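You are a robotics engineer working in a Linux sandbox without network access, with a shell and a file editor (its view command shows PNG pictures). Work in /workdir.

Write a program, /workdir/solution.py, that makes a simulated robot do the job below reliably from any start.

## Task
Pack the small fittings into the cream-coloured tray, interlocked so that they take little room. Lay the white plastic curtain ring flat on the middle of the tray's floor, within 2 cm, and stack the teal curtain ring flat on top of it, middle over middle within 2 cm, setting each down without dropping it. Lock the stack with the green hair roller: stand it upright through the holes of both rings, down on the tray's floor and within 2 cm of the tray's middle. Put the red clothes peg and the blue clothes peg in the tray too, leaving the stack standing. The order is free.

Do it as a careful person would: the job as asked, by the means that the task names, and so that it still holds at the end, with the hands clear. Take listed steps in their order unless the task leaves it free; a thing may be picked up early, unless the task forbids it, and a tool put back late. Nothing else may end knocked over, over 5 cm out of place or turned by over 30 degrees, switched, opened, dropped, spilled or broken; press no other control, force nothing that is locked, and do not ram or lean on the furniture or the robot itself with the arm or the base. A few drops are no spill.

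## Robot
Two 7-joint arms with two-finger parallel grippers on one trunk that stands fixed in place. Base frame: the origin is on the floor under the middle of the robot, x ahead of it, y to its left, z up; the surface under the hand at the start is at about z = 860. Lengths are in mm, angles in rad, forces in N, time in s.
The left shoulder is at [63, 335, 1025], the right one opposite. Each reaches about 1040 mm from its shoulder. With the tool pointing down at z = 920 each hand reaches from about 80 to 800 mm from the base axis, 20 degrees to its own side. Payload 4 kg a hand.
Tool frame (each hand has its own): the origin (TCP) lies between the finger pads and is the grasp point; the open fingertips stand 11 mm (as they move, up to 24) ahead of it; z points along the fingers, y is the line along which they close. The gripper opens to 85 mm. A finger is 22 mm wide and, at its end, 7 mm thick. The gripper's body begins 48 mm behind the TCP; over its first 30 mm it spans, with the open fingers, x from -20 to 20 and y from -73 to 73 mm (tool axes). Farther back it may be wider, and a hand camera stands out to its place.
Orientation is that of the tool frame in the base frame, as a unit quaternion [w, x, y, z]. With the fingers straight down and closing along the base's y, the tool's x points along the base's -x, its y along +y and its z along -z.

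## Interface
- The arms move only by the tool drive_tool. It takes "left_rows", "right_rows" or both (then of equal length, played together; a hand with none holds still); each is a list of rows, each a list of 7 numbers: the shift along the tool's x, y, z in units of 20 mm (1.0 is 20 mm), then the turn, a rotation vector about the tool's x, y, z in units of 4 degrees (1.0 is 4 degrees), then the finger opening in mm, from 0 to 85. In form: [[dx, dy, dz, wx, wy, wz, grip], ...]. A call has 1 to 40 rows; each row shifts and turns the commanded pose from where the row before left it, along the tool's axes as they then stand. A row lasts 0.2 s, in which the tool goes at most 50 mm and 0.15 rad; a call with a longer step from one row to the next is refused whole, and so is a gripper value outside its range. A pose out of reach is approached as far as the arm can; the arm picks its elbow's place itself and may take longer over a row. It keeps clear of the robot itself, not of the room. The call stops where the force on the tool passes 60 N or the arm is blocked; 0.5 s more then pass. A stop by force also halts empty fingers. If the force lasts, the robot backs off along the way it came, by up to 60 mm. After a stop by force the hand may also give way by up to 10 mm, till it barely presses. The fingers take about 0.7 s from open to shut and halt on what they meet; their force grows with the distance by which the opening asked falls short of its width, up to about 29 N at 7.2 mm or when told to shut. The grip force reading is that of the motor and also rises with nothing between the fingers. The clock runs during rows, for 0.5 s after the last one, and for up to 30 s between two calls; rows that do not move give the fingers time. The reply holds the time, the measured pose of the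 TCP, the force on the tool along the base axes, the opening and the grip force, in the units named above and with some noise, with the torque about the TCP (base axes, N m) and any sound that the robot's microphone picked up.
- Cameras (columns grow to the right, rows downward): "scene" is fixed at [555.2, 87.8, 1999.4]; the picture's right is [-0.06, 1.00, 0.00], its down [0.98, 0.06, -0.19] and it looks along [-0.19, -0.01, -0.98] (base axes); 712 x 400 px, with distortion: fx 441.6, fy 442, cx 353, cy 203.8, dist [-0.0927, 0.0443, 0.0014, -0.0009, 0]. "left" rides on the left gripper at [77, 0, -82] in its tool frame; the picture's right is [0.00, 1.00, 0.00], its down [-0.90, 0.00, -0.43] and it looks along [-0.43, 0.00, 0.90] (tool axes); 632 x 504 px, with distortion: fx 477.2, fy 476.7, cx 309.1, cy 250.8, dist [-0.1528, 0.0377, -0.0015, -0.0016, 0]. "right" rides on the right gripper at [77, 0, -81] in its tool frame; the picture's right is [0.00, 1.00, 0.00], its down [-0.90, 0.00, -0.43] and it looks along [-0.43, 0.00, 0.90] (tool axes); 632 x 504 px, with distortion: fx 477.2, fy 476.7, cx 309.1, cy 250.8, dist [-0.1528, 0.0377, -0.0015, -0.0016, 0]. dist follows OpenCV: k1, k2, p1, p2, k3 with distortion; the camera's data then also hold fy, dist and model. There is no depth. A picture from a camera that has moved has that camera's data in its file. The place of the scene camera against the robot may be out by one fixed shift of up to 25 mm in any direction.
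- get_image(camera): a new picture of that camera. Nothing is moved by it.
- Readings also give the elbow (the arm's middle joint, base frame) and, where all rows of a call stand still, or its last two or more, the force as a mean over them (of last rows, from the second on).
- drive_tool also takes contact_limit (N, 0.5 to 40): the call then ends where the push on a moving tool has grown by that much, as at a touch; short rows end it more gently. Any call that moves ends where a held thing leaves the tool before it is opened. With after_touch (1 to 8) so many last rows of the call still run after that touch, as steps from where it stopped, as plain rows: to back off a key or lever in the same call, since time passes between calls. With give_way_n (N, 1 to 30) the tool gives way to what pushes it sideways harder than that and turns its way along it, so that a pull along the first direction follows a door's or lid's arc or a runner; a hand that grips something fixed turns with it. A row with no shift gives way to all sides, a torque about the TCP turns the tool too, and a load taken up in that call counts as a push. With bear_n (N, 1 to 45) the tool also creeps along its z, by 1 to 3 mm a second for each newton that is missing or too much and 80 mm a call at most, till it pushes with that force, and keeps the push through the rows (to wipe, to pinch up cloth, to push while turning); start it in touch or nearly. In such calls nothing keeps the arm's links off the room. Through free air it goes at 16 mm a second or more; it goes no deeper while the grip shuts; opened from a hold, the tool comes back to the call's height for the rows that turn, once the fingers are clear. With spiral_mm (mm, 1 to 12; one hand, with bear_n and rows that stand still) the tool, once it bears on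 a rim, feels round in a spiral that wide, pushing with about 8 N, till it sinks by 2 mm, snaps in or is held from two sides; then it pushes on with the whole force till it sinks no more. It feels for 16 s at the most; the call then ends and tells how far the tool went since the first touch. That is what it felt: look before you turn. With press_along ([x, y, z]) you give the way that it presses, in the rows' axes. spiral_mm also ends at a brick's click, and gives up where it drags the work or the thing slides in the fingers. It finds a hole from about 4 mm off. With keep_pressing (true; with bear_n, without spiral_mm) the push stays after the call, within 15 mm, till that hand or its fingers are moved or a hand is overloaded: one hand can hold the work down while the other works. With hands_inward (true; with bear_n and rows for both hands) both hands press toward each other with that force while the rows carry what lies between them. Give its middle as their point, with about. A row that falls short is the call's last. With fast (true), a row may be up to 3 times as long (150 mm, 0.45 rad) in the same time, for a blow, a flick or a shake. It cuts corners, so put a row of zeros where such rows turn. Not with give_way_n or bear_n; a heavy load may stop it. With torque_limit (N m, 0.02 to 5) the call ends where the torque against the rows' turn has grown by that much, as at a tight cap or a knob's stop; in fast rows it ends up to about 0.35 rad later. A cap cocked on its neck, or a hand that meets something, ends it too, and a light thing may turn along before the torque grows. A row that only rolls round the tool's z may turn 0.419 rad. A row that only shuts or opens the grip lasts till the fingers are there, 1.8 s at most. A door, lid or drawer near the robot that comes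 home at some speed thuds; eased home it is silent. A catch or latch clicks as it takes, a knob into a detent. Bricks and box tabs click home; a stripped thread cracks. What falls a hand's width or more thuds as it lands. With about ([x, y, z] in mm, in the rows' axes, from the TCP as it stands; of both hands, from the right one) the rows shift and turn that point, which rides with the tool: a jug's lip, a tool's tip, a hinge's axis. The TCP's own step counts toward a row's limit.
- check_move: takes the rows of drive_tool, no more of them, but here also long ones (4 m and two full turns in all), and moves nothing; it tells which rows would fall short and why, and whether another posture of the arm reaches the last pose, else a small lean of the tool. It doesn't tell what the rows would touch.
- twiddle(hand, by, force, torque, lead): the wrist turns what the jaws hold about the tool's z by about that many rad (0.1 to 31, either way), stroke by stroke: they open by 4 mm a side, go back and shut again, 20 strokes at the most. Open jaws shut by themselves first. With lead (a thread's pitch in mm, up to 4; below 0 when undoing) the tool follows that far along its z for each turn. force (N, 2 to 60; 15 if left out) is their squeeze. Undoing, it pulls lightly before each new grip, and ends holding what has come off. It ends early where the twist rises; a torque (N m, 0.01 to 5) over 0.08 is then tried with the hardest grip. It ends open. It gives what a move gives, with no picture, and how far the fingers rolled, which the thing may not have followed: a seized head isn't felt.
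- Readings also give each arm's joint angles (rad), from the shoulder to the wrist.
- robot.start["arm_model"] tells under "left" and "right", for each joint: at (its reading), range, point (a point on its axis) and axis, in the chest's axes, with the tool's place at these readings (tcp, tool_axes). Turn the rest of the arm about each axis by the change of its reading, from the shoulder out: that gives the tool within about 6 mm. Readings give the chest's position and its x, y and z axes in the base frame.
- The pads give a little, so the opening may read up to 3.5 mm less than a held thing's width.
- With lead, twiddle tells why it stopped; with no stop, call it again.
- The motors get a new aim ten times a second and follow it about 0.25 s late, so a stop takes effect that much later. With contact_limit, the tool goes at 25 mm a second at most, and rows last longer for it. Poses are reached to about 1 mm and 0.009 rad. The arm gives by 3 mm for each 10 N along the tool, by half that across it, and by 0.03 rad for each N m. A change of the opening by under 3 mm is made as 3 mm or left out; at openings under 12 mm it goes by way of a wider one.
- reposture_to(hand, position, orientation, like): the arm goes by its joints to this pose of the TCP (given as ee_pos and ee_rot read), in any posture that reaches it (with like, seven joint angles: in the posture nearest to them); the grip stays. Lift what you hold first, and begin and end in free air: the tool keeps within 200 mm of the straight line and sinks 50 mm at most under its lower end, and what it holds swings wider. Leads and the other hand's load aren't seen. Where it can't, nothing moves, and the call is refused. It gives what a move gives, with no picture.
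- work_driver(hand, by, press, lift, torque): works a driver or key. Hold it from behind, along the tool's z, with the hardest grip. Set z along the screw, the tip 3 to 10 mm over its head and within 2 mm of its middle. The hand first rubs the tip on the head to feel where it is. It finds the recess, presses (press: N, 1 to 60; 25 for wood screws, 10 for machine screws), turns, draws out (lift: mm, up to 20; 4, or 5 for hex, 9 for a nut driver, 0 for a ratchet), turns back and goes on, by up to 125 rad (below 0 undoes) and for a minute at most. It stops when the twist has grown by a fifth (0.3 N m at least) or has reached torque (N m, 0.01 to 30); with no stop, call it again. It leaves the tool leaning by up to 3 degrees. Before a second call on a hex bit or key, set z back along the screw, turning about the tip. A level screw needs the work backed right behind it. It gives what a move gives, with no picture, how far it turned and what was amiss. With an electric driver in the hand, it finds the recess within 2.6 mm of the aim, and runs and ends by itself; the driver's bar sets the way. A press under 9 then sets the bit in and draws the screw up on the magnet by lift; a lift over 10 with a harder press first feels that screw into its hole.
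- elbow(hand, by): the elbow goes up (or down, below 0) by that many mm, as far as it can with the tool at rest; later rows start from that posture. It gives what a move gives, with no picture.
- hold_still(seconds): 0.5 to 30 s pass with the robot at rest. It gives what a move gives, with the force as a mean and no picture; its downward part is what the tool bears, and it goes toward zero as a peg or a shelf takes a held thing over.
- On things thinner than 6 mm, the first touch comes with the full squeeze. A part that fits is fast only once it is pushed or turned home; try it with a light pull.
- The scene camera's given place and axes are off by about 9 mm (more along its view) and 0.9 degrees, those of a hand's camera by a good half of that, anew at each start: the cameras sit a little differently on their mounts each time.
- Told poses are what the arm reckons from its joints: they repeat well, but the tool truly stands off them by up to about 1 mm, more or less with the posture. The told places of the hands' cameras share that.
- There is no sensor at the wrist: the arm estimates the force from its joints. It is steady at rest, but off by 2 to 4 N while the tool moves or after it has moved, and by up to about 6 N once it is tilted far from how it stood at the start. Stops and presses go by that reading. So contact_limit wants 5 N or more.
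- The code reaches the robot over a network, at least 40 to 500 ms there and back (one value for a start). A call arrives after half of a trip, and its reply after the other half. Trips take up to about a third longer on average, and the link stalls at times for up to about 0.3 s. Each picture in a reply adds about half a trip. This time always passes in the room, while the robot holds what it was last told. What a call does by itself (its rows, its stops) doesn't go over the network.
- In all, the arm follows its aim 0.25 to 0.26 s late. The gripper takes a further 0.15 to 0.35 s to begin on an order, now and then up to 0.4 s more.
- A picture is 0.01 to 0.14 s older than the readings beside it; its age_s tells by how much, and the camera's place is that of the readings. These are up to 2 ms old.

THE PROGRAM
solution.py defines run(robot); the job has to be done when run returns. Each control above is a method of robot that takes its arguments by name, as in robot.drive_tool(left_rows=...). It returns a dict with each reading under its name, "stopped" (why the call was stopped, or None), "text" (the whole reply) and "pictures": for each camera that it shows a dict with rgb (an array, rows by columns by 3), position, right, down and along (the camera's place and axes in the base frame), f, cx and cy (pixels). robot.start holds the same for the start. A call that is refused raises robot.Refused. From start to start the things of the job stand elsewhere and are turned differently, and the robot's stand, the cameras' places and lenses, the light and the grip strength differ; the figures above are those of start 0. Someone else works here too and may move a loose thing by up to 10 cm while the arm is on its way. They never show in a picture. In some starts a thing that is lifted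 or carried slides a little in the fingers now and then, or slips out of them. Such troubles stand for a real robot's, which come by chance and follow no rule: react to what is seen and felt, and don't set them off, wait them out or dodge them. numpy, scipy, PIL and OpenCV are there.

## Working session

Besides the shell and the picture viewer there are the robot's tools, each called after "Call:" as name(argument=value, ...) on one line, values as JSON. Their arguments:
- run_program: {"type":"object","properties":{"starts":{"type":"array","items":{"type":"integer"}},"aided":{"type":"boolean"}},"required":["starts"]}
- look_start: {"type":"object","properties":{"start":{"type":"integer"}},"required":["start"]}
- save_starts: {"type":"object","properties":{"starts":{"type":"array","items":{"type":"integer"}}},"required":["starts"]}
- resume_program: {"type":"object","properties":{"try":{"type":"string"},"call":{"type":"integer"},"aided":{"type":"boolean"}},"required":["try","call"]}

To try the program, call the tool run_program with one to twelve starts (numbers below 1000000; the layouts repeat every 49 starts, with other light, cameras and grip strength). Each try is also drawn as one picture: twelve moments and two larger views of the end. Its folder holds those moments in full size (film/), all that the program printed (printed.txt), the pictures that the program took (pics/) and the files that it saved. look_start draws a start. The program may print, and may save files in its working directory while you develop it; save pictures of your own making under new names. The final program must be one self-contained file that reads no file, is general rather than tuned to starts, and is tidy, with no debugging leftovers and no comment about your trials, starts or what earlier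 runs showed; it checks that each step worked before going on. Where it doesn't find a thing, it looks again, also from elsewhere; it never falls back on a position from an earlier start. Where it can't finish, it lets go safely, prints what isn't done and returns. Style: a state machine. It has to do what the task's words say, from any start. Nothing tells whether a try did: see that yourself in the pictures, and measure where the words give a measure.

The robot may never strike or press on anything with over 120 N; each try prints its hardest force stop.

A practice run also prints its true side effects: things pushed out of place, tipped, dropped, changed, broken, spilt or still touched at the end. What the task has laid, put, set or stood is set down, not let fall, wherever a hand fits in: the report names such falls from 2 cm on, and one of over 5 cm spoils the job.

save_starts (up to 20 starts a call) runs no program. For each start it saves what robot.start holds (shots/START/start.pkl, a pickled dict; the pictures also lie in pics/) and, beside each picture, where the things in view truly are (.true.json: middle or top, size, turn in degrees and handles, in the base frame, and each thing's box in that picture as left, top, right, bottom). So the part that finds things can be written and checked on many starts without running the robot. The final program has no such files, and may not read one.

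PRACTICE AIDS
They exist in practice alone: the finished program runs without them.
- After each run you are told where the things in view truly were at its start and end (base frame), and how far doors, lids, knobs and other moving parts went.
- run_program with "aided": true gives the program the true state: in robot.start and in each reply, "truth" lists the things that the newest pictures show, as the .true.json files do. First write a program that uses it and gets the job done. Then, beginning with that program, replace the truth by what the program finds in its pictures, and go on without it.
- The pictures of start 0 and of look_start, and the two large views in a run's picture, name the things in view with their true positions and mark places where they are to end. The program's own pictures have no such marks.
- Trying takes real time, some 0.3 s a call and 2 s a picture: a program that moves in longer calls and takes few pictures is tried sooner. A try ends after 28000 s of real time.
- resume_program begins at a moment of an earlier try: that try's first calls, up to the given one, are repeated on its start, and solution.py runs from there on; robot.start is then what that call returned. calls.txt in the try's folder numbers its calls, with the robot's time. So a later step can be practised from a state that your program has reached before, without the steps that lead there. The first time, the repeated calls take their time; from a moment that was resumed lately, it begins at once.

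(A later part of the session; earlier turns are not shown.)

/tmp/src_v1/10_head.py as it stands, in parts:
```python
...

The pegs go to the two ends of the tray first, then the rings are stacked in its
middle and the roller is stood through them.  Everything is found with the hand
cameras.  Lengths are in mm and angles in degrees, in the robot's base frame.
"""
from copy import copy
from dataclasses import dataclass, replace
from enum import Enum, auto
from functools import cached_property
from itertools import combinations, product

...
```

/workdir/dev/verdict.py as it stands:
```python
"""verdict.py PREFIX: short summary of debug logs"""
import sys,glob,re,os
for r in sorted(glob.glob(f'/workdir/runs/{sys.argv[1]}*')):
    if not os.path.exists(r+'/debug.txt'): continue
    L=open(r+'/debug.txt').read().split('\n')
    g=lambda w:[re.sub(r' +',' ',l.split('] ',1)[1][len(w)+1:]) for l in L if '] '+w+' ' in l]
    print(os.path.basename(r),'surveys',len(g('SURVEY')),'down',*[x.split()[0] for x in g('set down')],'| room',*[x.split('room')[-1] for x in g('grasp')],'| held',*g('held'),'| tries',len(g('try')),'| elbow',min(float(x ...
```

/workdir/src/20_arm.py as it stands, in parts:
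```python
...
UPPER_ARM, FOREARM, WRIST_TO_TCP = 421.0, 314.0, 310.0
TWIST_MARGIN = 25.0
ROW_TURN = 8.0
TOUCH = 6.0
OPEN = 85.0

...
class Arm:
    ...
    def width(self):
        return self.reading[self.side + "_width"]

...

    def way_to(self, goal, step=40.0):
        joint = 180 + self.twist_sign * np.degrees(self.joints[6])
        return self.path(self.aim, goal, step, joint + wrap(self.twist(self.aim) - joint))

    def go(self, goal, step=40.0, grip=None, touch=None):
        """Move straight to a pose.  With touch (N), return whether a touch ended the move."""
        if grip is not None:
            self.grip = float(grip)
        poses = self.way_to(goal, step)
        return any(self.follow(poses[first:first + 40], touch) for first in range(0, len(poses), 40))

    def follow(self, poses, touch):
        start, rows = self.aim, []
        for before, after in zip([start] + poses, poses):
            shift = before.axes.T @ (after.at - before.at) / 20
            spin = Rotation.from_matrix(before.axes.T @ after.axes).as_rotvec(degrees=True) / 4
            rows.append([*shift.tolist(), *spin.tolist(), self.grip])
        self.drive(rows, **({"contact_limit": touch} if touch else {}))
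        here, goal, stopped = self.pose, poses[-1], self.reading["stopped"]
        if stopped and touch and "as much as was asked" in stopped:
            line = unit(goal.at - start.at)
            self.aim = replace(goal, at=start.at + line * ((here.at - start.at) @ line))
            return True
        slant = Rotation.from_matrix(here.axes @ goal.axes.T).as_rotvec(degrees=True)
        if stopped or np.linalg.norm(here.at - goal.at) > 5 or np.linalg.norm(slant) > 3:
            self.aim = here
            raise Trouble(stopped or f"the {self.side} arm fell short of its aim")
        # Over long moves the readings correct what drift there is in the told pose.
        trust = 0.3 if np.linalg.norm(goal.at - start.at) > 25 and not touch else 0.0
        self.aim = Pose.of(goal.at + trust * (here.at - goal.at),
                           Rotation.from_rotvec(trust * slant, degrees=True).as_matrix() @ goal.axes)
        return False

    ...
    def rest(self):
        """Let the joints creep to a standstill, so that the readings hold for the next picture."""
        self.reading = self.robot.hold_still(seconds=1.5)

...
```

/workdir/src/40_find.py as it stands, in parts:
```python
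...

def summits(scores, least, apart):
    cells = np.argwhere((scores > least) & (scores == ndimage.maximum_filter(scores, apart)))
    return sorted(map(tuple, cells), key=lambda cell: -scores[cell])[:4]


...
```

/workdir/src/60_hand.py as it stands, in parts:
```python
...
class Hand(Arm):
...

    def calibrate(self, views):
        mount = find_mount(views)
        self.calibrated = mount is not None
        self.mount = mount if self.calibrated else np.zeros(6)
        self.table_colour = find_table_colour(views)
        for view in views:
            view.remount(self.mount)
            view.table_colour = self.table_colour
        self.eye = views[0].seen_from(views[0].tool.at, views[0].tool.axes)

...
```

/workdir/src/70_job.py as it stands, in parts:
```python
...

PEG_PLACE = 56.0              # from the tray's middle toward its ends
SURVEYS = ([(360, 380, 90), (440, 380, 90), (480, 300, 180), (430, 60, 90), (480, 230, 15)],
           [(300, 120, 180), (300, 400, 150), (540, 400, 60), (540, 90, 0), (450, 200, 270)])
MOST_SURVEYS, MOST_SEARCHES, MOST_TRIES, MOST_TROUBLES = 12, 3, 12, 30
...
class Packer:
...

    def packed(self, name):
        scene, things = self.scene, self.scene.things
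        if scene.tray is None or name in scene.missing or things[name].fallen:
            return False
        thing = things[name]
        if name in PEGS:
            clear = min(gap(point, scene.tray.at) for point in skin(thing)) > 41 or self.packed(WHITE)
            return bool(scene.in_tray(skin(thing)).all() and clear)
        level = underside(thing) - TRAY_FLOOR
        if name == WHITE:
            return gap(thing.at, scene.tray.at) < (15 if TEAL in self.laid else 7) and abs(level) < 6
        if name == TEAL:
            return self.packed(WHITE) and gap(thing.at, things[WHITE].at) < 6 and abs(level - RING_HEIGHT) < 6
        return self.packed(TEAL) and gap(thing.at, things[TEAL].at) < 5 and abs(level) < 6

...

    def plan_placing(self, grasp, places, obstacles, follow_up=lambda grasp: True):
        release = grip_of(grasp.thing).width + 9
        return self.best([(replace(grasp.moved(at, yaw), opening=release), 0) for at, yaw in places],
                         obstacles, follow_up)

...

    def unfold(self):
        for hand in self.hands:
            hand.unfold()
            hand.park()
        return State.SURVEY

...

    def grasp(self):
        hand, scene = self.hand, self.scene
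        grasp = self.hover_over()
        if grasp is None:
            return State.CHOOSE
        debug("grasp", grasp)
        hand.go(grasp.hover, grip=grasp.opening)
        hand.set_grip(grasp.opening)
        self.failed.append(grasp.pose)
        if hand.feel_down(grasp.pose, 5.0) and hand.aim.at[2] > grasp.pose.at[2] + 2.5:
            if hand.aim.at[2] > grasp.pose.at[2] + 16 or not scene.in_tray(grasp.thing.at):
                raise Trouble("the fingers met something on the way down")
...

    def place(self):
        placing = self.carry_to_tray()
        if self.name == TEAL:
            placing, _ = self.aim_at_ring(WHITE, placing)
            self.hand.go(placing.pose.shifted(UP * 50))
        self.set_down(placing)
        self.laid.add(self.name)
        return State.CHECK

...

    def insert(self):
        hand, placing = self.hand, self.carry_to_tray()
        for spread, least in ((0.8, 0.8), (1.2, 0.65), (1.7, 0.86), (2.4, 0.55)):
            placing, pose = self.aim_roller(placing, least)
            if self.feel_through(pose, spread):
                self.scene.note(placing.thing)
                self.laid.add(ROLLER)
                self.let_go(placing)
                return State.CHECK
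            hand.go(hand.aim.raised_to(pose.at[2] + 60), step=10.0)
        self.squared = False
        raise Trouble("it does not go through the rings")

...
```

Call:
run_program(starts=[65,66,67,68,70,72,73,74,75,77])

```text
start 65: the program ran to its end; ended at 563 s after 328 calls; force stops 0; side effects: none; picture: runs/021_start65/film.png
truly, at the start (base frame, mm): curtain ring middle [679.0, -2.0, 866.0], turned -103.0 degrees; sorting tray top [406.0, 129.0, 864.0], turned -144.0 degrees; curtain ring middle [508.0, 607.0, 866.0], turned 16.0 degrees; hair roller middle [271.0, 471.0, 891.0], turned 167.0 degrees; clothes peg middle [591.0, -97.0, 866.0], turned -21.0 degrees; sorting tray middle [406.0, 129.0, 882.0], turned -144.0 degrees; clothes peg middle [276.0, -165.0, 866.0], turned 1.0 degrees; nail polish bottle middle [610.0, 400.0, 896.0], turned -70.0 degrees; wax tin middle [620.0, 300.0, 895.0], turned -90.0 degrees; teal gel nail stand middle [580.0, 500.0, 873.0], turned -90.0 degrees; glass cloth middle [652.0, -432.0, 863.0], its own corners [[534.0, -326.0, 863.0], [544.0, -543.0, 863.0], [763.0, -534.0, 863.0], [754.0, -317.0, 863.0]], 100% lying open; nail polish bottle middle [670.0, 420.0, 896.0], turned -90.0 degrees; rechargeable battery middle [650.0, 228.0, 885.0], turned -90.0 degrees; rechargeable battery middle [630.0, 196.0, 885.0], turned -90.0 degrees; wax warmer dial middle [723.0, 290.0, 903.0], turned to 0.0 degrees (shut 0.0, open 240.0); bath sponge middle [580.0, -200.0, 876.0]
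truly, at the end (base frame, mm): curtain ring middle [406.0, 126.0, 870.0], turned -140.0 degrees; sorting tray top [406.0, 129.0, 864.0], turned -144.0 degrees; curtain ring middle [406.0, 126.0, 882.0], turned -21.0 degrees; hair roller middle [406.0, 126.0, 895.0], turned 99.0 degrees; clothes peg middle [439.0, 88.0, 870.0], turned -143.0 degrees; sorting tray middle [406.0, 129.0, 882.0], turned -144.0 degrees; clothes peg middle [377.0, 170.0, 870.0], turned 35.0 degrees; peg jaw middle [374.0, 178.0, 870.0], turned to -0.0 degrees (shut 0.0, open 18.0); teal gel nail stand middle [580.0, 500.0, 873.0], turned -90.0 degrees; nail polish bottle middle [610.0, 400.0, 896.0], turned -70.0 degrees; wax tin middle [620.0, 300.0, 895.0], turned -90.0 degrees
truly, parts that move: wax warmer dial turns from 0 (shut) to 240 (open) degrees: 0 at the start, 0 to 0 on the way, 0 at the end; peg jaw turns from 0 (shut) to 18 (open) degrees: -0 at the start, -0 to -0 on the way, -0 at the end; peg jaw turns from 0 (shut) to 18 (open) degrees: -0 at the start, -0 to -0 on the way, -0 at the end; peg jaw turns from 0 (shut) to 18 (open) degrees: -0 at the start, -0 to -0 on the way, -0 at the end; water flosser switch turns from 0 (shut) to 20 (open) degrees: -0 at the start, -0 to -0 on the way, -0 at the end; battery charger switch turns from 0 (shut) to 20 (open) degrees: 0 at the start, 0 to 0 on the way, 0 at the end; charger contact spring slides from 0 (shut) to 5 (open) mm: -0 at the start, -0 to -0 on the way, -0 at the end; peg jaw turns from 0 (shut) to 18 (open) degrees: -0 at the start, -0 to -0 on the way, -0 at the end
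Done: the stack is locked and both pegs are in the tray.

start 66: the program ran to its end; ended at 424 s after 273 calls; force stops 0; side effects: none; picture: runs/021_start66/film.png
truly, at the start (base frame, mm): curtain ring middle [280.0, -445.0, 866.0], turned -86.0 degrees; sorting tray top [404.0, -148.0, 864.0], turned 25.0 degrees; curtain ring middle [298.0, 187.0, 866.0], turned 8.0 degrees; hair roller middle [423.0, 301.0, 891.0], turned 6.0 degrees; clothes peg middle [439.0, -497.0, 866.0], turned -162.0 degrees; sorting tray middle [404.0, -148.0, 882.0], turned 25.0 degrees; clothes peg middle [302.0, -349.0, 866.0], turned -147.0 degrees; peg jaw middle [304.0, -357.0, 866.0], turned to -0.0 degrees (shut 0.0, open 18.0); peg jaw middle [439.0, -505.0, 866.0], turned to -0.0 degrees (shut 0.0, open 18.0); rechargeable battery middle [630.0, -92.0, 885.0], turned -90.0 degrees; rechargeable battery middle [650.0, -60.0, 885.0], turned -90.0 degrees; rechargeable battery middle [630.0, -156.0, 885.0], turned -90.0 degrees; rechargeable battery middle [650.0, -124.0, 885.0], turned -90.0 degrees; electric toothbrush middle [700.0, -180.0, 971.0], turned -90.0 degrees; bath sponge middle [580.0, -300.0, 876.0]; wax tin middle [620.0, 200.0, 895.0], turned -90.0 degrees
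truly, at the end (base frame, mm): curtain ring middle [402.0, -148.0, 870.0], turned -82.0 degrees; sorting tray top [404.0, -148.0, 864.0], turned 25.0 degrees; curtain ring middle [402.0, -148.0, 882.0], turned -22.0 degrees; hair roller middle [402.0, -148.0, 895.0], turned 38.0 degrees; clothes peg middle [426.0, -193.0, 870.0], turned -153.0 degrees; sorting tray middle [404.0, -148.0, 882.0], turned 25.0 degrees; clothes peg middle [379.0, -91.0, 870.0], turned -154.0 degrees; peg jaw middle [428.0, -201.0, 870.0], turned to -0.0 degrees (shut 0.0, open 18.0); teal gel nail stand middle [580.0, 400.0, 873.0], turned -90.0 degrees; bath sponge middle [580.0, -300.0, 876.0]; peg jaw middle [381.0, -99.0, 870.0], turned to -0.0 degrees (shut 0.0, open 18.0); nail polish bottle middle [610.0, 300.0, 896.0], turned -70.0 degrees
truly, parts that move: peg jaw turns from 0 (shut) to 18 (open) degrees: -0 at the start, -0 to -0 on the way, -0 at the end; peg jaw turns from 0 (shut) to 18 (open) degrees: -0 at the start, -0 to -0 on the way, -0 at the end; peg jaw turns from 0 (shut) to 18 (open) degrees: -0 at the start, -0 to -0 on the way, -0 at the end; wax warmer dial turns from 0 (shut) to 240 (open) degrees: 0 at the start, 0 to 0 on the way, 0 at the end; water flosser switch turns from 0 (shut) to 20 (open) degrees: -0 at the start, -0 to -0 on the way, -0 at the end; peg jaw turns from 0 (shut) to 18 (open) degrees: -0 at the start, -0 to -0 on the way, -0 at the end; peg jaw turns from 0 (shut) to 18 (open) degrees: -0 at the start, -0 to -0 on the way, -0 at the end; peg jaw turns from 0 (shut) to 18 (open) degrees: -0 at the start, -0 to -0 on the way, -0 at the end
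Done: the stack is locked and both pegs are in the tray.

start 67: the program ran to its end; ended at 472 s after 287 calls; force stops 0; side effects: none; picture: runs/021_start67/film.png
truly, at the start (base frame, mm): curtain ring middle [222.0, -343.0, 866.0], turned -149.0 degrees; sorting tray top [264.0, -110.0, 864.0], turned 96.0 degrees; curtain ring middle [430.0, 312.0, 866.0], turned -50.0 degrees; hair roller middle [262.0, 319.0, 891.0], turned -14.0 degrees; clothes peg middle [360.0, -416.0, 866.0], turned 88.0 degrees; sorting tray middle [264.0, -110.0, 882.0], turned 96.0 degrees; clothes peg middle [440.0, -284.0, 866.0], turned 160.0 degrees; peg jaw middle [436.0, -291.0, 866.0], turned to -0.0 degrees (shut 0.0, open 18.0); peg jaw middle [352.0, -414.0, 866.0], turned to -0.0 degrees (shut 0.0, open 18.0); bath sponge middle [530.0, -250.0, 876.0]; rechargeable battery middle [600.0, -70.0, 885.0], turned -90.0 degrees; rechargeable battery middle [580.0, -102.0, 885.0], turned -90.0 degrees; electric toothbrush middle [650.0, -130.0, 971.0], turned -90.0 degrees; rechargeable battery middle [600.0, -134.0, 885.0], turned -90.0 degrees; wax tin middle [570.0, 250.0, 895.0], turned -90.0 degrees; rechargeable battery middle [580.0, -166.0, 885.0], turned -90.0 degrees
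truly, at the end (base frame, mm): curtain ring middle [264.0, -112.0, 870.0], turned -99.0 degrees; sorting tray top [264.0, -110.0, 864.0], turned 96.0 degrees; curtain ring middle [264.0, -112.0, 882.0], turned -99.0 degrees; hair roller middle [264.0, -112.0, 895.0], turned -99.0 degrees; clothes peg middle [325.0, -105.0, 870.0], turned 96.0 degrees; sorting tray middle [264.0, -110.0, 882.0], turned 96.0 degrees; clothes peg middle [204.0, -115.0, 870.0], turned -84.0 degrees; teal gel nail stand middle [530.0, 450.0, 873.0], turned -90.0 degrees; nail polish bottle middle [560.0, 350.0, 896.0], turned -70.0 degrees; peg jaw middle [212.0, -116.0, 870.0], turned to -0.0 degrees (shut 0.0, open 18.0); bath sponge middle [530.0, -250.0, 876.0]; peg jaw middle [317.0, -103.0, 870.0], turned to -0.0 degrees (shut 0.0, open 18.0); wax tin middle [570.0, 250.0, 895.0], turned -90.0 degrees; glass cloth middle [602.0, -482.0, 863.0], its own corners [[484.0, -376.0, 863.0], [494.0, -593.0, 863.0], [713.0, -584.0, 863.0], [704.0, -367.0, 863.0]], 100% lying open
truly, parts that move: peg jaw turns from 0 (shut) to 18 (open) degrees: -0 at the start, -0 to -0 on the way, -0 at the end; peg jaw turns from 0 (shut) to 18 (open) degrees: -0 at the start, -0 to -0 on the way, -0 at the end; peg jaw turns from 0 (shut) to 18 (open) degrees: -0 at the start, -0 to -0 on the way, -0 at the end; wax warmer dial turns from 0 (shut) to 240 (open) degrees: 0 at the start, 0 to 0 on the way, 0 at the end; water flosser switch turns from 0 (shut) to 20 (open) degrees: -0 at the start, -0 to -0 on the way, -0 at the end; peg jaw turns from 0 (shut) to 18 (open) degrees: -0 at the start, -0 to -0 on the way, -0 at the end; peg jaw turns from 0 (shut) to 18 (open) degrees: -0 at the start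, -0 to -0 on the way, -0 at the end; peg jaw turns from 0 (shut) to 18 (open) degrees: -0 at the start, -0 to -0 on the way, -0 at the end
Done: the stack is locked and both pegs are in the tray.

start 68: the program ran to its end; ended at 502 s after 271 calls; force stops 0; side effects: none; picture: runs/021_start68/film.png
truly, at the start (base frame, mm): curtain ring middle [478.0, -448.0, 866.0], turned -25.0 degrees; sorting tray top [520.0, 62.0, 864.0], turned 15.0 degrees; curtain ring middle [457.0, 436.0, 866.0], turned -125.0 degrees; hair roller middle [360.0, 318.0, 891.0], turned 94.0 degrees; clothes peg middle [547.0, -272.0, 866.0], turned -80.0 degrees; sorting tray middle [520.0, 62.0, 882.0], turned 15.0 degrees; clothes peg middle [457.0, -190.0, 866.0], turned 53.0 degrees; peg jaw middle [452.0, -183.0, 866.0], turned to -0.0 degrees (shut 0.0, open 18.0); peg jaw middle [555.0, -272.0, 866.0], turned to -0.0 degrees (shut 0.0, open 18.0); bath sponge middle [630.0, -250.0, 876.0]; electric toothbrush middle [750.0, -130.0, 971.0], turned -90.0 degrees; rechargeable battery middle [680.0, -21.0, 885.0], turned -90.0 degrees; rechargeable battery middle [700.0, 11.0, 885.0], turned -90.0 degrees; rechargeable battery middle [680.0, 43.0, 885.0], turned -90.0 degrees; rechargeable battery middle [700.0, 75.0, 885.0], turned -90.0 degrees; wax tin middle [670.0, 250.0, 895.0], turned -90.0 degrees
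truly, at the end (base frame, mm): curtain ring middle [517.0, 63.0, 870.0], turned 60.0 degrees; sorting tray top [520.0, 62.0, 864.0], turned 15.0 degrees; curtain ring middle [517.0, 63.0, 882.0], turned 180.0 degrees; hair roller middle [517.0, 64.0, 895.0], turned 0.0 degrees; clothes peg middle [502.0, 113.0, 870.0], turned 14.0 degrees; sorting tray middle [520.0, 62.0, 882.0], turned 15.0 degrees; clothes peg middle [535.0, 6.0, 870.0], turned 14.0 degrees; teal gel nail stand middle [630.0, 450.0, 873.0], turned -90.0 degrees
truly, parts that move: peg jaw turns from 0 (shut) to 18 (open) degrees: -0 at the start, -0 to -0 on the way, -0 at the end; peg jaw turns from 0 (shut) to 18 (open) degrees: -0 at the start, -0 to -0 on the way, -0 at the end; wax warmer dial turns from 0 (shut) to 240 (open) degrees: 0 at the start, 0 to 0 on the way, 0 at the end; peg jaw turns from 0 (shut) to 18 (open) degrees: -0 at the start, -0 to -0 on the way, -0 at the end; water flosser switch turns from 0 (shut) to 20 (open) degrees: -0 at the start, -0 to -0 on the way, -0 at the end; peg jaw turns from 0 (shut) to 18 (open) degrees: -0 at the start, -0 to -0 on the way, -0 at the end; peg jaw turns from 0 (shut) to 18 (open) degrees: -0 at the start, -0 to -0 on the way, -0 at the end; peg jaw turns from 0 (shut) to 18 (open) degrees: -0 at the start, -0 to -0 on the way, -0 at the end
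Done: the stack is locked and both pegs are in the tray.

start 70: the program ran to its end; ended at 447 s after 271 calls; force stops 0; side effects: none; picture: runs/021_start70/film.png
truly, at the start (base frame, mm): curtain ring middle [393.0, -245.0, 866.0], turned -86.0 degrees; sorting tray top [327.0, 64.0, 864.0], turned -36.0 degrees; curtain ring middle [517.0, 195.0, 866.0], turned 2.0 degrees; hair roller middle [470.0, 348.0, 891.0], turned -18.0 degrees; clothes peg middle [473.0, -402.0, 866.0], turned 84.0 degrees; sorting tray middle [327.0, 64.0, 882.0], turned -36.0 degrees; clothes peg middle [327.0, -346.0, 866.0], turned 101.0 degrees; rechargeable battery middle [553.0, 88.0, 885.0], turned -90.0 degrees; rechargeable battery middle [573.0, 120.0, 885.0], turned -90.0 degrees; rechargeable battery middle [573.0, 56.0, 885.0], turned -90.0 degrees; rechargeable battery middle [553.0, 24.0, 885.0], turned -90.0 degrees; wax tin middle [620.0, 250.0, 895.0], turned -90.0 degrees; bath sponge middle [580.0, -250.0, 876.0]; peg jaw middle [319.0, -346.0, 866.0], turned to -0.0 degrees (shut 0.0, open 18.0); peg jaw middle [465.0, -399.0, 866.0], turned to -0.0 degrees (shut 0.0, open 18.0); nail polish bottle middle [610.0, 350.0, 896.0], turned -70.0 degrees
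truly, at the end (base frame, mm): curtain ring middle [325.0, 66.0, 870.0], turned -80.0 degrees; sorting tray top [327.0, 64.0, 864.0], turned -36.0 degrees; curtain ring middle [324.0, 66.0, 882.0], turned -20.0 degrees; hair roller middle [324.0, 66.0, 895.0], turned -81.0 degrees; clothes peg middle [361.0, 115.0, 870.0], turned 145.0 degrees; sorting tray middle [327.0, 64.0, 882.0], turned -36.0 degrees; clothes peg middle [295.0, 23.0, 870.0], turned 145.0 degrees; teal gel nail stand middle [580.0, 450.0, 873.0], turned -90.0 degrees; peg jaw middle [354.0, 109.0, 870.0], turned to -0.0 degrees (shut 0.0, open 18.0); nail polish bottle middle [610.0, 350.0, 896.0], turned -70.0 degrees; bath sponge middle [580.0, -250.0, 876.0]
truly, parts that move: peg jaw turns from 0 (shut) to 18 (open) degrees: -0 at the start, -0 to -0 on the way, -0 at the end; peg jaw turns from 0 (shut) to 18 (open) degrees: -0 at the start, -0 to -0 on the way, -0 at the end; wax warmer dial turns from 0 (shut) to 240 (open) degrees: 0 at the start, 0 to 0 on the way, 0 at the end; water flosser switch turns from 0 (shut) to 20 (open) degrees: -0 at the start, -0 to -0 on the way, -0 at the end; peg jaw turns from 0 (shut) to 18 (open) degrees: -0 at the start, -0 to -0 on the way, -0 at the end; peg jaw turns from 0 (shut) to 18 (open) degrees: -0 at the start, -0 to -0 on the way, -0 at the end; peg jaw turns from 0 (shut) to 18 (open) degrees: -0 at the start, -0 to -0 on the way, -0 at the end; peg jaw turns from 0 (shut) to 18 (open) degrees: -0 at the start, -0 to -0 on the way, -0 at the end
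Done: the stack is locked and both pegs are in the tray.

start 72: the program ran to its end; ended at 517 s after 299 calls; force stops 0; side effects: none; picture: runs/021_start72/film.png
truly, at the start (base frame, mm): curtain ring middle [316.0, -418.0, 866.0], turned 97.0 degrees; sorting tray top [432.0, -177.0, 864.0], turned 3.0 degrees; curtain ring middle [578.0, 65.0, 866.0], turned -154.0 degrees; hair roller middle [526.0, 193.0, 891.0], turned 78.0 degrees; clothes peg middle [473.0, -494.0, 866.0], turned 160.0 degrees; sorting tray middle [432.0, -177.0, 882.0], turned 3.0 degrees; clothes peg middle [385.0, -552.0, 866.0], turned -162.0 degrees; peg jaw middle [469.0, -501.0, 866.0], turned to -0.0 degrees (shut 0.0, open 18.0); peg jaw middle [385.0, -560.0, 866.0], turned to -0.0 degrees (shut 0.0, open 18.0); glass cloth middle [702.0, -482.0, 863.0], its own corners [[584.0, -376.0, 863.0], [594.0, -593.0, 863.0], [813.0, -584.0, 863.0], [804.0, -367.0, 863.0]], 100% lying open; bath sponge middle [630.0, -250.0, 876.0]
truly, at the end (base frame, mm): curtain ring middle [431.0, -176.0, 870.0], turned 138.0 degrees; sorting tray top [432.0, -177.0, 864.0], turned 3.0 degrees; curtain ring middle [431.0, -176.0, 882.0], turned -162.0 degrees; hair roller middle [432.0, -176.0, 895.0], turned 18.0 degrees; clothes peg middle [436.0, -228.0, 870.0], turned -176.0 degrees; sorting tray middle [432.0, -177.0, 882.0], turned 3.0 degrees; clothes peg middle [424.0, -125.0, 870.0], turned 1.0 degrees; peg jaw middle [434.0, -237.0, 870.0], turned to -0.0 degrees (shut 0.0, open 18.0); peg jaw middle [426.0, -117.0, 870.0], turned to -0.0 degrees (shut 0.0, open 18.0); teal gel nail stand middle [630.0, 450.0, 873.0], turned -90.0 degrees
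truly, parts that move: peg jaw turns from 0 (shut) to 18 (open) degrees: -0 at the start, -0 to -0 on the way, -0 at the end; peg jaw turns from 0 (shut) to 18 (open) degrees: -0 at the start, -0 to -0 on the way, -0 at the end; wax warmer dial turns from 0 (shut) to 240 (open) degrees: 0 at the start, 0 to 0 on the way, 0 at the end; peg jaw turns from 0 (shut) to 18 (open) degrees: -0 at the start, -0 to -0 on the way, -0 at the end; water flosser switch turns from 0 (shut) to 20 (open) degrees: -0 at the start, -0 to -0 on the way, -0 at the end; peg jaw turns from 0 (shut) to 18 (open) degrees: -0 at the start, -0 to -0 on the way, -0 at the end; peg jaw turns from 0 (shut) to 18 (open) degrees: -0 at the start, -0 to -0 on the way, -0 at the end; peg jaw turns from 0 (shut) to 18 (open) degrees: -0 at the start, -0 to -0 on the way, -0 at the end
grasp, blue peg: the grip reads 0.0 mm
Done: the stack is locked and both pegs are in the tray.

start 73: the program ran to its end; ended at 457 s after 269 calls; force stops 0; side effects: none; picture: runs/021_start73/film.png
truly, at the start (base frame, mm): curtain ring middle [488.0, -173.0, 866.0], turned -152.0 degrees; sorting tray top [433.0, -23.0, 864.0], turned 82.0 degrees; curtain ring middle [503.0, 267.0, 866.0], turned -62.0 degrees; hair roller middle [351.0, 197.0, 891.0], turned -22.0 degrees; clothes peg middle [367.0, -400.0, 866.0], turned -45.0 degrees; sorting tray middle [433.0, -23.0, 882.0], turned 82.0 degrees; clothes peg middle [335.0, -276.0, 866.0], turned -49.0 degrees; peg jaw middle [342.0, -272.0, 866.0], turned to -0.0 degrees (shut 0.0, open 18.0); peg jaw middle [374.0, -396.0, 866.0], turned to -0.0 degrees (shut 0.0, open 18.0); bath sponge middle [630.0, -300.0, 876.0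]; rechargeable battery middle [643.0, 38.0, 885.0], turned -90.0 degrees; rechargeable battery middle [663.0, 70.0, 885.0], turned -90.0 degrees; wax tin middle [670.0, 200.0, 895.0], turned -90.0 degrees; electric toothbrush middle [750.0, -180.0, 971.0], turned -90.0 degrees; rechargeable battery middle [643.0, -26.0, 885.0], turned -90.0 degrees; rechargeable battery middle [663.0, 6.0, 885.0], turned -90.0 degrees
truly, at the end (base frame, mm): curtain ring middle [433.0, -24.0, 870.0], turned -101.0 degrees; sorting tray top [433.0, -23.0, 864.0], turned 82.0 degrees; curtain ring middle [433.0, -24.0, 882.0], turned -100.0 degrees; hair roller middle [432.0, -24.0, 895.0], turned -40.0 degrees; clothes peg middle [382.0, -15.0, 870.0], turned 81.0 degrees; sorting tray middle [433.0, -23.0, 882.0], turned 82.0 degrees; clothes peg middle [486.0, -27.0, 870.0], turned -99.0 degrees; teal gel nail stand middle [630.0, 400.0, 873.0], turned -90.0 degrees
truly, parts that move: peg jaw turns from 0 (shut) to 18 (open) degrees: -0 at the start, -0 to -0 on the way, -0 at the end; peg jaw turns from 0 (shut) to 18 (open) degrees: -0 at the start, -0 to -0 on the way, -0 at the end; wax warmer dial turns from 0 (shut) to 240 (open) degrees: 0 at the start, 0 to 0 on the way, 0 at the end; water flosser switch turns from 0 (shut) to 20 (open) degrees: -0 at the start, -0 to -0 on the way, -0 at the end; peg jaw turns from 0 (shut) to 18 (open) degrees: -0 at the start, -0 to -0 on the way, -0 at the end; peg jaw turns from 0 (shut) to 18 (open) degrees: -0 at the start, -0 to -0 on the way, -0 at the end; peg jaw turns from 0 (shut) to 18 (open) degrees: -0 at the start, -0 to -0 on the way, -0 at the end; peg jaw turns from 0 (shut) to 18 (open) degrees: -0 at the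 start, -0 to -0 on the way, -0 at the end
Done: the stack is locked and both pegs are in the tray.

start 74: the program ran to its end; ended at 444 s after 262 calls; force stops 0; side effects: none; picture: runs/021_start74/film.png
truly, at the start (base frame, mm): curtain ring middle [704.0, -294.0, 866.0], turned -15.0 degrees; sorting tray top [373.0, 50.0, 864.0], turned -5.0 degrees; curtain ring middle [461.0, 325.0, 866.0], turned 144.0 degrees; hair roller middle [516.0, 159.0, 891.0], turned 79.0 degrees; clothes peg middle [361.0, -518.0, 866.0], turned 148.0 degrees; sorting tray middle [373.0, 50.0, 882.0], turned -5.0 degrees; clothes peg middle [544.0, -337.0, 866.0], turned 173.0 degrees; peg jaw middle [541.0, -345.0, 866.0], turned to -0.0 degrees (shut 0.0, open 18.0); wax tin middle [670.0, 250.0, 895.0], turned -90.0 degrees; bath sponge middle [630.0, -250.0, 876.0]; rechargeable battery middle [700.0, -66.0, 885.0], turned -90.0 degrees; rechargeable battery middle [680.0, -98.0, 885.0], turned -90.0 degrees; peg jaw middle [355.0, -524.0, 866.0], turned to -0.0 degrees (shut 0.0, open 18.0); rechargeable battery middle [680.0, -162.0, 885.0], turned -90.0 degrees; nail polish bottle middle [660.0, 350.0, 896.0], turned -70.0 degrees; rechargeable battery middle [700.0, -130.0, 885.0], turned -90.0 degrees
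truly, at the end (base frame, mm): curtain ring middle [372.0, 50.0, 870.0], turned 61.0 degrees; sorting tray top [373.0, 50.0, 864.0], turned -5.0 degrees; curtain ring middle [372.0, 50.0, 882.0], turned 121.0 degrees; hair roller middle [372.0, 50.0, 895.0], turned 60.0 degrees; clothes peg middle [369.0, -1.0, 870.0], turned 177.0 degrees; sorting tray middle [373.0, 50.0, 882.0], turned -5.0 degrees; clothes peg middle [380.0, 110.0, 870.0], turned 176.0 degrees; peg jaw middle [377.0, 102.0, 870.0], turned to -0.0 degrees (shut 0.0, open 18.0); teal gel nail stand middle [630.0, 450.0, 873.0], turned -90.0 degrees
truly, parts that move: peg jaw turns from 0 (shut) to 18 (open) degrees: -0 at the start, -0 to -0 on the way, -0 at the end; peg jaw turns from 0 (shut) to 18 (open) degrees: -0 at the start, -0 to -0 on the way, -0 at the end; peg jaw turns from 0 (shut) to 18 (open) degrees: -0 at the start, -0 to -0 on the way, -0 at the end; wax warmer dial turns from 0 (shut) to 240 (open) degrees: 0 at the start, 0 to 0 on the way, 0 at the end; peg jaw turns from 0 (shut) to 18 (open) degrees: -0 at the start, -0 to -0 on the way, -0 at the end; peg jaw turns from 0 (shut) to 18 (open) degrees: -0 at the start, -0 to -0 on the way, -0 at the end; peg jaw turns from 0 (shut) to 18 (open) degrees: -0 at the start, -0 to -0 on the way, -0 at the end; peg jaw turns from 0 (shut) to 18 (open) degrees: -0 at the start, -0 to -0 on the way, -0 at the end
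Done: the stack is locked and both pegs are in the tray.

start 75: the program ran to its end; ended at 485 s after 268 calls; force stops 0; side effects: none; picture: runs/021_start75/film.png
truly, at the start (base frame, mm): curtain ring middle [316.0, -476.0, 866.0], turned -58.0 degrees; sorting tray top [352.0, 21.0, 864.0], turned 46.0 degrees; curtain ring middle [563.0, 40.0, 866.0], turned 142.0 degrees; hair roller middle [315.0, 181.0, 891.0], turned 24.0 degrees; clothes peg middle [459.0, -527.0, 866.0], turned 170.0 degrees; sorting tray middle [352.0, 21.0, 882.0], turned 46.0 degrees; clothes peg middle [290.0, -356.0, 866.0], turned 145.0 degrees; rechargeable battery middle [630.0, -103.0, 885.0], turned -90.0 degrees; rechargeable battery middle [650.0, -71.0, 885.0], turned -90.0 degrees; electric toothbrush middle [700.0, -130.0, 971.0], turned -90.0 degrees; rechargeable battery middle [650.0, -135.0, 885.0], turned -90.0 degrees; rechargeable battery middle [630.0, -167.0, 885.0], turned -90.0 degrees; peg jaw middle [284.0, -362.0, 866.0], turned to -0.0 degrees (shut 0.0, open 18.0); bath sponge middle [580.0, -250.0, 876.0]; peg jaw middle [455.0, -534.0, 866.0], turned to -0.0 degrees (shut 0.0, open 18.0); wax tin middle [620.0, 250.0, 895.0], turned -90.0 degrees
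truly, at the end (base frame, mm): curtain ring middle [351.0, 23.0, 870.0], turned 41.0 degrees; sorting tray top [352.0, 21.0, 864.0], turned 46.0 degrees; curtain ring middle [350.0, 23.0, 882.0], turned 100.0 degrees; hair roller middle [351.0, 23.0, 895.0], turned -20.0 degrees; clothes peg middle [388.0, -15.0, 870.0], turned -132.0 degrees; sorting tray middle [352.0, 21.0, 882.0], turned 46.0 degrees; clothes peg middle [309.0, 64.0, 870.0], turned -132.0 degrees; teal gel nail stand middle [580.0, 450.0, 873.0], turned -90.0 degrees; nail polish bottle middle [610.0, 350.0, 896.0], turned -70.0 degrees; bath sponge middle [580.0, -250.0, 876.0]; peg jaw middle [314.0, 57.0, 870.0], turned to -0.0 degrees (shut 0.0, open 18.0)
truly, parts that move: peg jaw turns from 0 (shut) to 18 (open) degrees: -0 at the start, -0 to -0 on the way, -0 at the end; peg jaw turns from 0 (shut) to 18 (open) degrees: -0 at the start, -0 to -0 on the way, -0 at the end; wax warmer dial turns from 0 (shut) to 240 (open) degrees: 0 at the start, 0 to 0 on the way, 0 at the end; peg jaw turns from 0 (shut) to 18 (open) degrees: -0 at the start, -0 to -0 on the way, -0 at the end; water flosser switch turns from 0 (shut) to 20 (open) degrees: -0 at the start, -0 to -0 on the way, -0 at the end; peg jaw turns from 0 (shut) to 18 (open) degrees: -0 at the start, -0 to -0 on the way, -0 at the end; peg jaw turns from 0 (shut) to 18 (open) degrees: -0 at the start, -0 to -0 on the way, -0 at the end; peg jaw turns from 0 (shut) to 18 (open) degrees: -0 at the start, -0 to -0 on the way, -0 at the end
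Done: the stack is locked and both pegs are in the tray.

start 77: the program ran to its end; ended at 447 s after 300 calls; force stops 0; side effects: none; picture: runs/021_start77/film.png
truly, at the start (base frame, mm): curtain ring middle [291.0, -341.0, 866.0], turned -3.0 degrees; sorting tray top [328.0, 11.0, 864.0], turned -116.0 degrees; curtain ring middle [394.0, 413.0, 866.0], turned 95.0 degrees; hair roller middle [347.0, 199.0, 891.0], turned 129.0 degrees; clothes peg middle [423.0, -494.0, 866.0], turned 119.0 degrees; sorting tray middle [328.0, 11.0, 882.0], turned -116.0 degrees; clothes peg middle [566.0, -157.0, 866.0], turned 23.0 degrees; bath sponge middle [580.0, -250.0, 876.0]; peg jaw middle [564.0, -149.0, 866.0], turned to -0.0 degrees (shut 0.0, open 18.0); electric toothbrush middle [700.0, -130.0, 971.0], turned -90.0 degrees; rechargeable battery middle [630.0, 54.0, 885.0], turned -90.0 degrees; rechargeable battery middle [630.0, -10.0, 885.0], turned -90.0 degrees; wax tin middle [620.0, 250.0, 895.0], turned -90.0 degrees; rechargeable battery middle [650.0, 86.0, 885.0], turned -90.0 degrees; rechargeable battery middle [650.0, 22.0, 885.0], turned -90.0 degrees; peg jaw middle [415.0, -496.0, 866.0], turned to -0.0 degrees (shut 0.0, open 18.0)
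truly, at the end (base frame, mm): curtain ring middle [327.0, 11.0, 870.0], turned 20.0 degrees; sorting tray top [328.0, 11.0, 864.0], turned -116.0 degrees; curtain ring middle [327.0, 11.0, 882.0], turned 20.0 degrees; hair roller middle [327.0, 10.0, 895.0], turned 81.0 degrees; clothes peg middle [381.0, -13.0, 870.0], turned 65.0 degrees; sorting tray middle [328.0, 11.0, 882.0], turned -116.0 degrees; clothes peg middle [282.0, 33.0, 870.0], turned 63.0 degrees; teal gel nail stand middle [580.0, 450.0, 873.0], turned -90.0 degrees; nail polish bottle middle [610.0, 350.0, 896.0], turned -70.0 degrees; bath sponge middle [580.0, -250.0, 876.0]
truly, parts that move: peg jaw turns from 0 (shut) to 18 (open) degrees: -0 at the start, -0 to -0 on the way, -0 at the end; peg jaw turns from 0 (shut) to 18 (open) degrees: -0 at the start, -0 to -0 on the way, -0 at the end; peg jaw turns from 0 (shut) to 18 (open) degrees: -0 at the start, -0 to -0 on the way, -0 at the end; wax warmer dial turns from 0 (shut) to 240 (open) degrees: 0 at the start, 0 to 0 on the way, 0 at the end; water flosser switch turns from 0 (shut) to 20 (open) degrees: -0 at the start, -0 to -0 on the way, -0 at the end; peg jaw turns from 0 (shut) to 18 (open) degrees: -0 at the start, -0 to -0 on the way, -0 at the end; peg jaw turns from 0 (shut) to 18 (open) degrees: -0 at the start, -0 to -0 on the way, -0 at the end; peg jaw turns from 0 (shut) to 18 (open) degrees: -0 at the start, -0 to -0 on the way, -0 at the end
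grasp, white ring: the grip reads 0.0 mm
Done: the stack is locked and both pegs are in the tray.
```

```bash
cd /workdir; python3 dev/verdict.py 021
```

```text
021_start65 surveys 2 down 0.70 1.40 0.40 0.00 | room 7 270 1 38 18 16 11 | held 0.93 [ 0.3 0.6 -0.7] | tries 1 | elbow -0.33
021_start66 surveys 1 down 0.90 1.00 -0.10 0.00 | room 76 29 131 689 10 | held 0.73 [-0. 0.7 -3.4] 0.96 [-0.2 0.7 -0.5] | tries 3 | elbow 6.83
021_start67 surveys 1 down 1.30 0.90 -0.10 0.30 | room 79 39 81 30 756 756 756 | held 0.92 [ 1.6 1.2 -0.2] | tries 2 | elbow 5.1
021_start68 surveys 1 down 1.20 0.90 -0.10 -0.40 | room 12 42 78 66 21 21 | held 0.97 [-1.8 -0.2 0.5] | tries 1 | elbow 8.79
021_start70 surveys 1 down 0.90 1.20 0.20 0.20 | room 58 54 302 18 18 12 19 | held 0.94 [-0.9 -0.3 -0.4] | tries 1 | elbow 7.13
021_start72 surveys 1 down 1.20 0.60 0.10 0.00 | room 30 20 4 41 58 15 13 | held 0.86 [-1.3 -0.5 0.6] 0.97 [-1.3 -0.6 0.6] | tries 1 | elbow 8.28
021_start73 surveys 1 down 1.10 1.00 0.10 0.20 | room 44 12 26 17 63 68 85 | held 0.98 [ 0.1 -0.3 -0.7] | tries 1 | elbow 6.73
021_start74 surveys 1 down 1.00 1.20 0.00 -0.30 | room 9 47 28 38 17 17 | held 0.92 [-0.2 0.3 -0.1] | tries 1 | elbow 6.8
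021_start75 surveys 1 down 0.90 1.00 0.00 -0.20 | room 17 72 74 21 9 10 | held 0.90 [ 0.1 0.6 -0. ] | tries 1 | elbow 8.46
021_start77 surveys 1 down 0.90 1.30 0.20 -0.20 | room 39 5 173 128 886 21 22 | held 0.76 [ 0.8 0.5 -0.8] 1.00 [ 0.5 0. -0.6] | tries 1 | elbow -0.65
```

View /workdir/runs/021_start65/film.png

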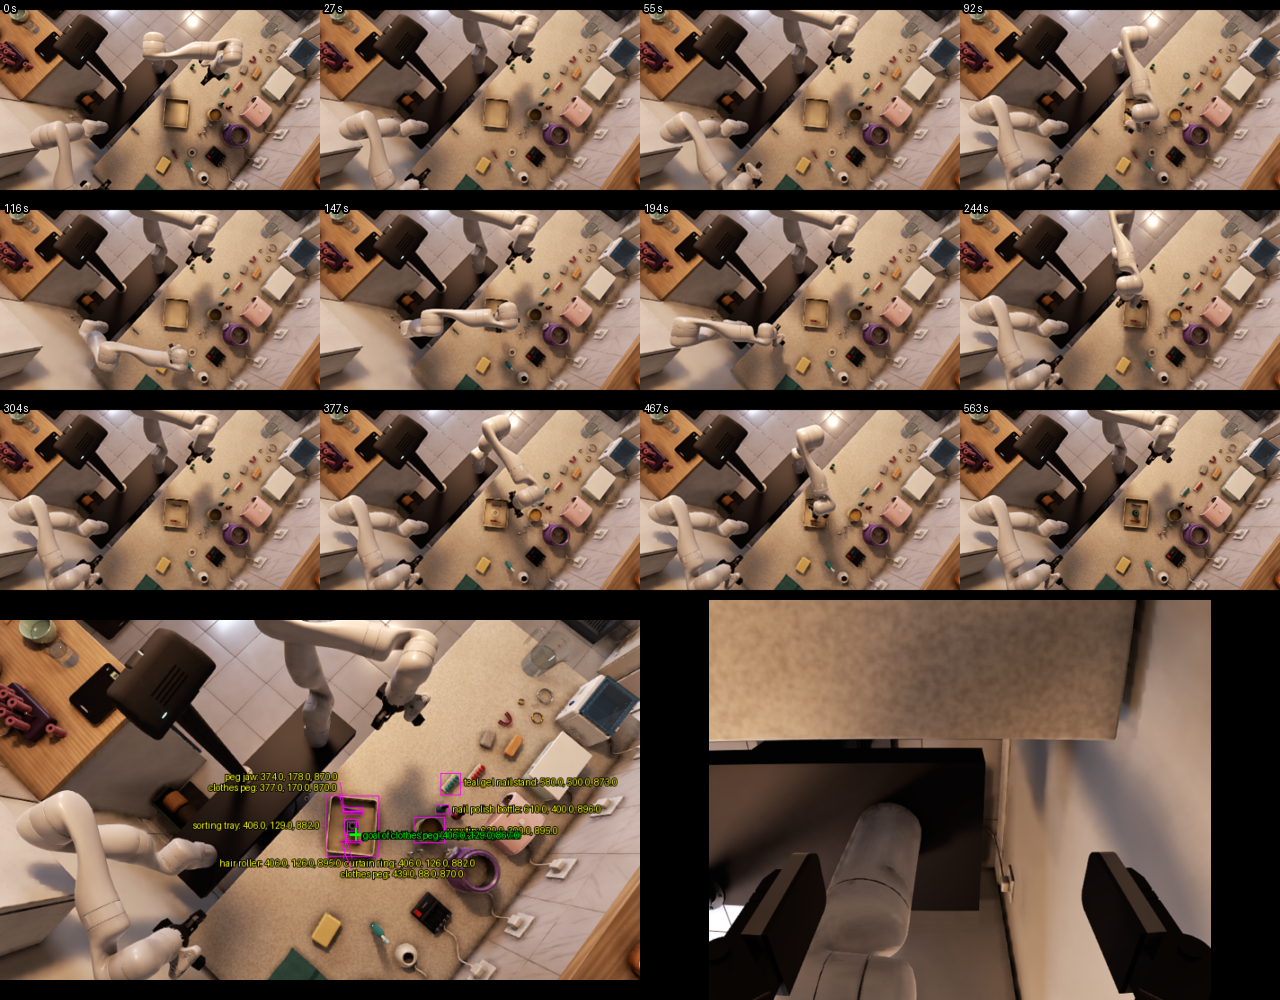

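```bash
cd /workdir; python3 - <<'E'
def sub(p,old,new):
    s=open(p).read(); assert s.count(old)==1,(p,old,s.count(old)); open(p,'w').write(s.replace(old,new))
p='src/10_head.py'
sub(p,'''The pegs go to the two ends of the tray first, then the rings are stacked in its
middle and the roller is stood through them.  Everything is found with the hand
cameras.  Lengths are in mm and angles in degrees, in the robot's base frame.
''','''The pegs go to the two ends of the tray first, then the rings are stacked in its
middle and the roller is stood through them.  Everything is found with the hand
cameras.  The state machine (Packer, at the end) runs

    UNFOLD > SURVEY > CHECK > CHOOSE > INSPECT > GRASP > PLACE or INSERT > CHECK ...

till CHECK has seen all in place, and goes through RECOVER when a step fails.
Lengths are in mm and angles in degrees, in the robot's base frame.
''')
p='src/70_job.py'
sub(p,'''    def unfold(self):
        for hand in self.hands:
''','''    def unfold(self):
        """Bring both arms from their starting postures to their places of rest."""
        for hand in self.hands:
''')
sub(p,'''    def grasp(self):
        hand, scene = self.hand, self.scene
''','''    def grasp(self):
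        """Feel down round the thing, grip it, and lift it if the grip reads its width."""
        hand, scene = self.hand, self.scene
''')
sub(p,'''    def place(self):
        placing''','''    def place(self):
        """Set a peg or a ring down in the tray."""
        placing''')
sub(p,'''    def insert(self):
        hand''','''    def insert(self):
        """Stand the roller through the rings, measuring anew and feeling wider each time that it sticks."""
        hand''')
sub(p,'''    def packed(self, name):
''','''    def packed(self, name):
        """Whether the thing was last seen where it belongs, on what belongs under it."""
''')
sub(p,'''    def plan_placing(self, grasp, places, obstacles, follow_up=lambda grasp: True):
''','''    def plan_placing(self, grasp, places, obstacles, follow_up=lambda grasp: True):
        """The grasp moved to the best of these places, with the opening for letting go."""
''')
sub(p,'''PEG_PLACE = 56.0              # from the tray's middle toward its ends
SURVEYS =''','''PEG_PLACE = 56.0              # from the tray's middle toward its ends
# Two rounds of hand poses (x, y outward, yaw) from which the cameras cover the table.
SURVEYS =''')
p='src/20_arm.py'
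sub(p,'''TWIST_MARGIN = 25.0
ROW_TURN = 8.0
TOUCH = 6.0
''','''TWIST_MARGIN = 25.0           # kept from the last joint's ends
ROW_TURN = 8.0                # the most that one row turns
TOUCH = 6.0                   # N
''')
sub(p,'''    def way_to(self, goal, step=40.0):
''','''    def way_to(self, goal, step=40.0):
        """The path from where the hand is, given how far its last joint is wound."""
''')
sub(p,'''    def follow(self, poses, touch):
''','''    def follow(self, poses, touch):
        """Drive through poses in one call and check the arrival; returns whether a touch ended it."""
''')
p='src/60_hand.py'
sub(p,'''    def calibrate(self, views):
''','''    def calibrate(self, views):
        """Learn the camera's seat and the table's colour from overlapping views."""
''')
p='src/40_find.py'
sub(p,'''def summits(scores, least, apart):
''','''def summits(scores, least, apart):
    """The cells of a score map's highest local tops."""
''')
E
dev/final.sh; cp solution.py dev/final_v1.py; sed -n 1,30p solution.py; grep -n -i -E 'start|trial|earlier|run ' solution.py | grep -E '#|"""' 
```

```text
1769 solution.py
unused local relief cost
unused local relief cost
unused def survey
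unused def check
unused def choose
unused def inspect
unused def insert
unused def stand_up
unused def put_aside
unused def recover
unused def finish
"""Pack two curtain rings, a hair roller and two clothes pegs into a tray.

The pegs go to the two ends of the tray first, then the rings are stacked in its
middle and the roller is stood through them.  Everything is found with the hand
cameras.  The state machine (Packer, at the end) runs

    UNFOLD > SURVEY > CHECK > CHOOSE > INSPECT > GRASP > PLACE or INSERT > CHECK ...

till CHECK has seen all in place, and goes through RECOVER when a step fails.
Lengths are in mm and angles in degrees, in the robot's base frame.
"""
from copy import copy
from dataclasses import dataclass, replace
from enum import Enum, auto
from functools import cached_property
from itertools import combinations, product

import cv2
import numpy as np
from scipy import ndimage
from scipy.optimize import least_squares, minimize
from scipy.spatial import cKDTree
from scipy.spatial.transform import Rotation

TABLE = 860.0
UP = np.array([0.0, 0.0, 1.0])


class Trouble(Exception):
    """A step did not work out; the state machine looks again and starts it anew."""
30:    """A step did not work out; the state machine looks again and starts it anew."""
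1085:        """Leave the starting posture, whose elbow may lie near the wall, by way of the table's middle."""
1535:        """Bring both arms from their starting postures to their places of rest."""
```

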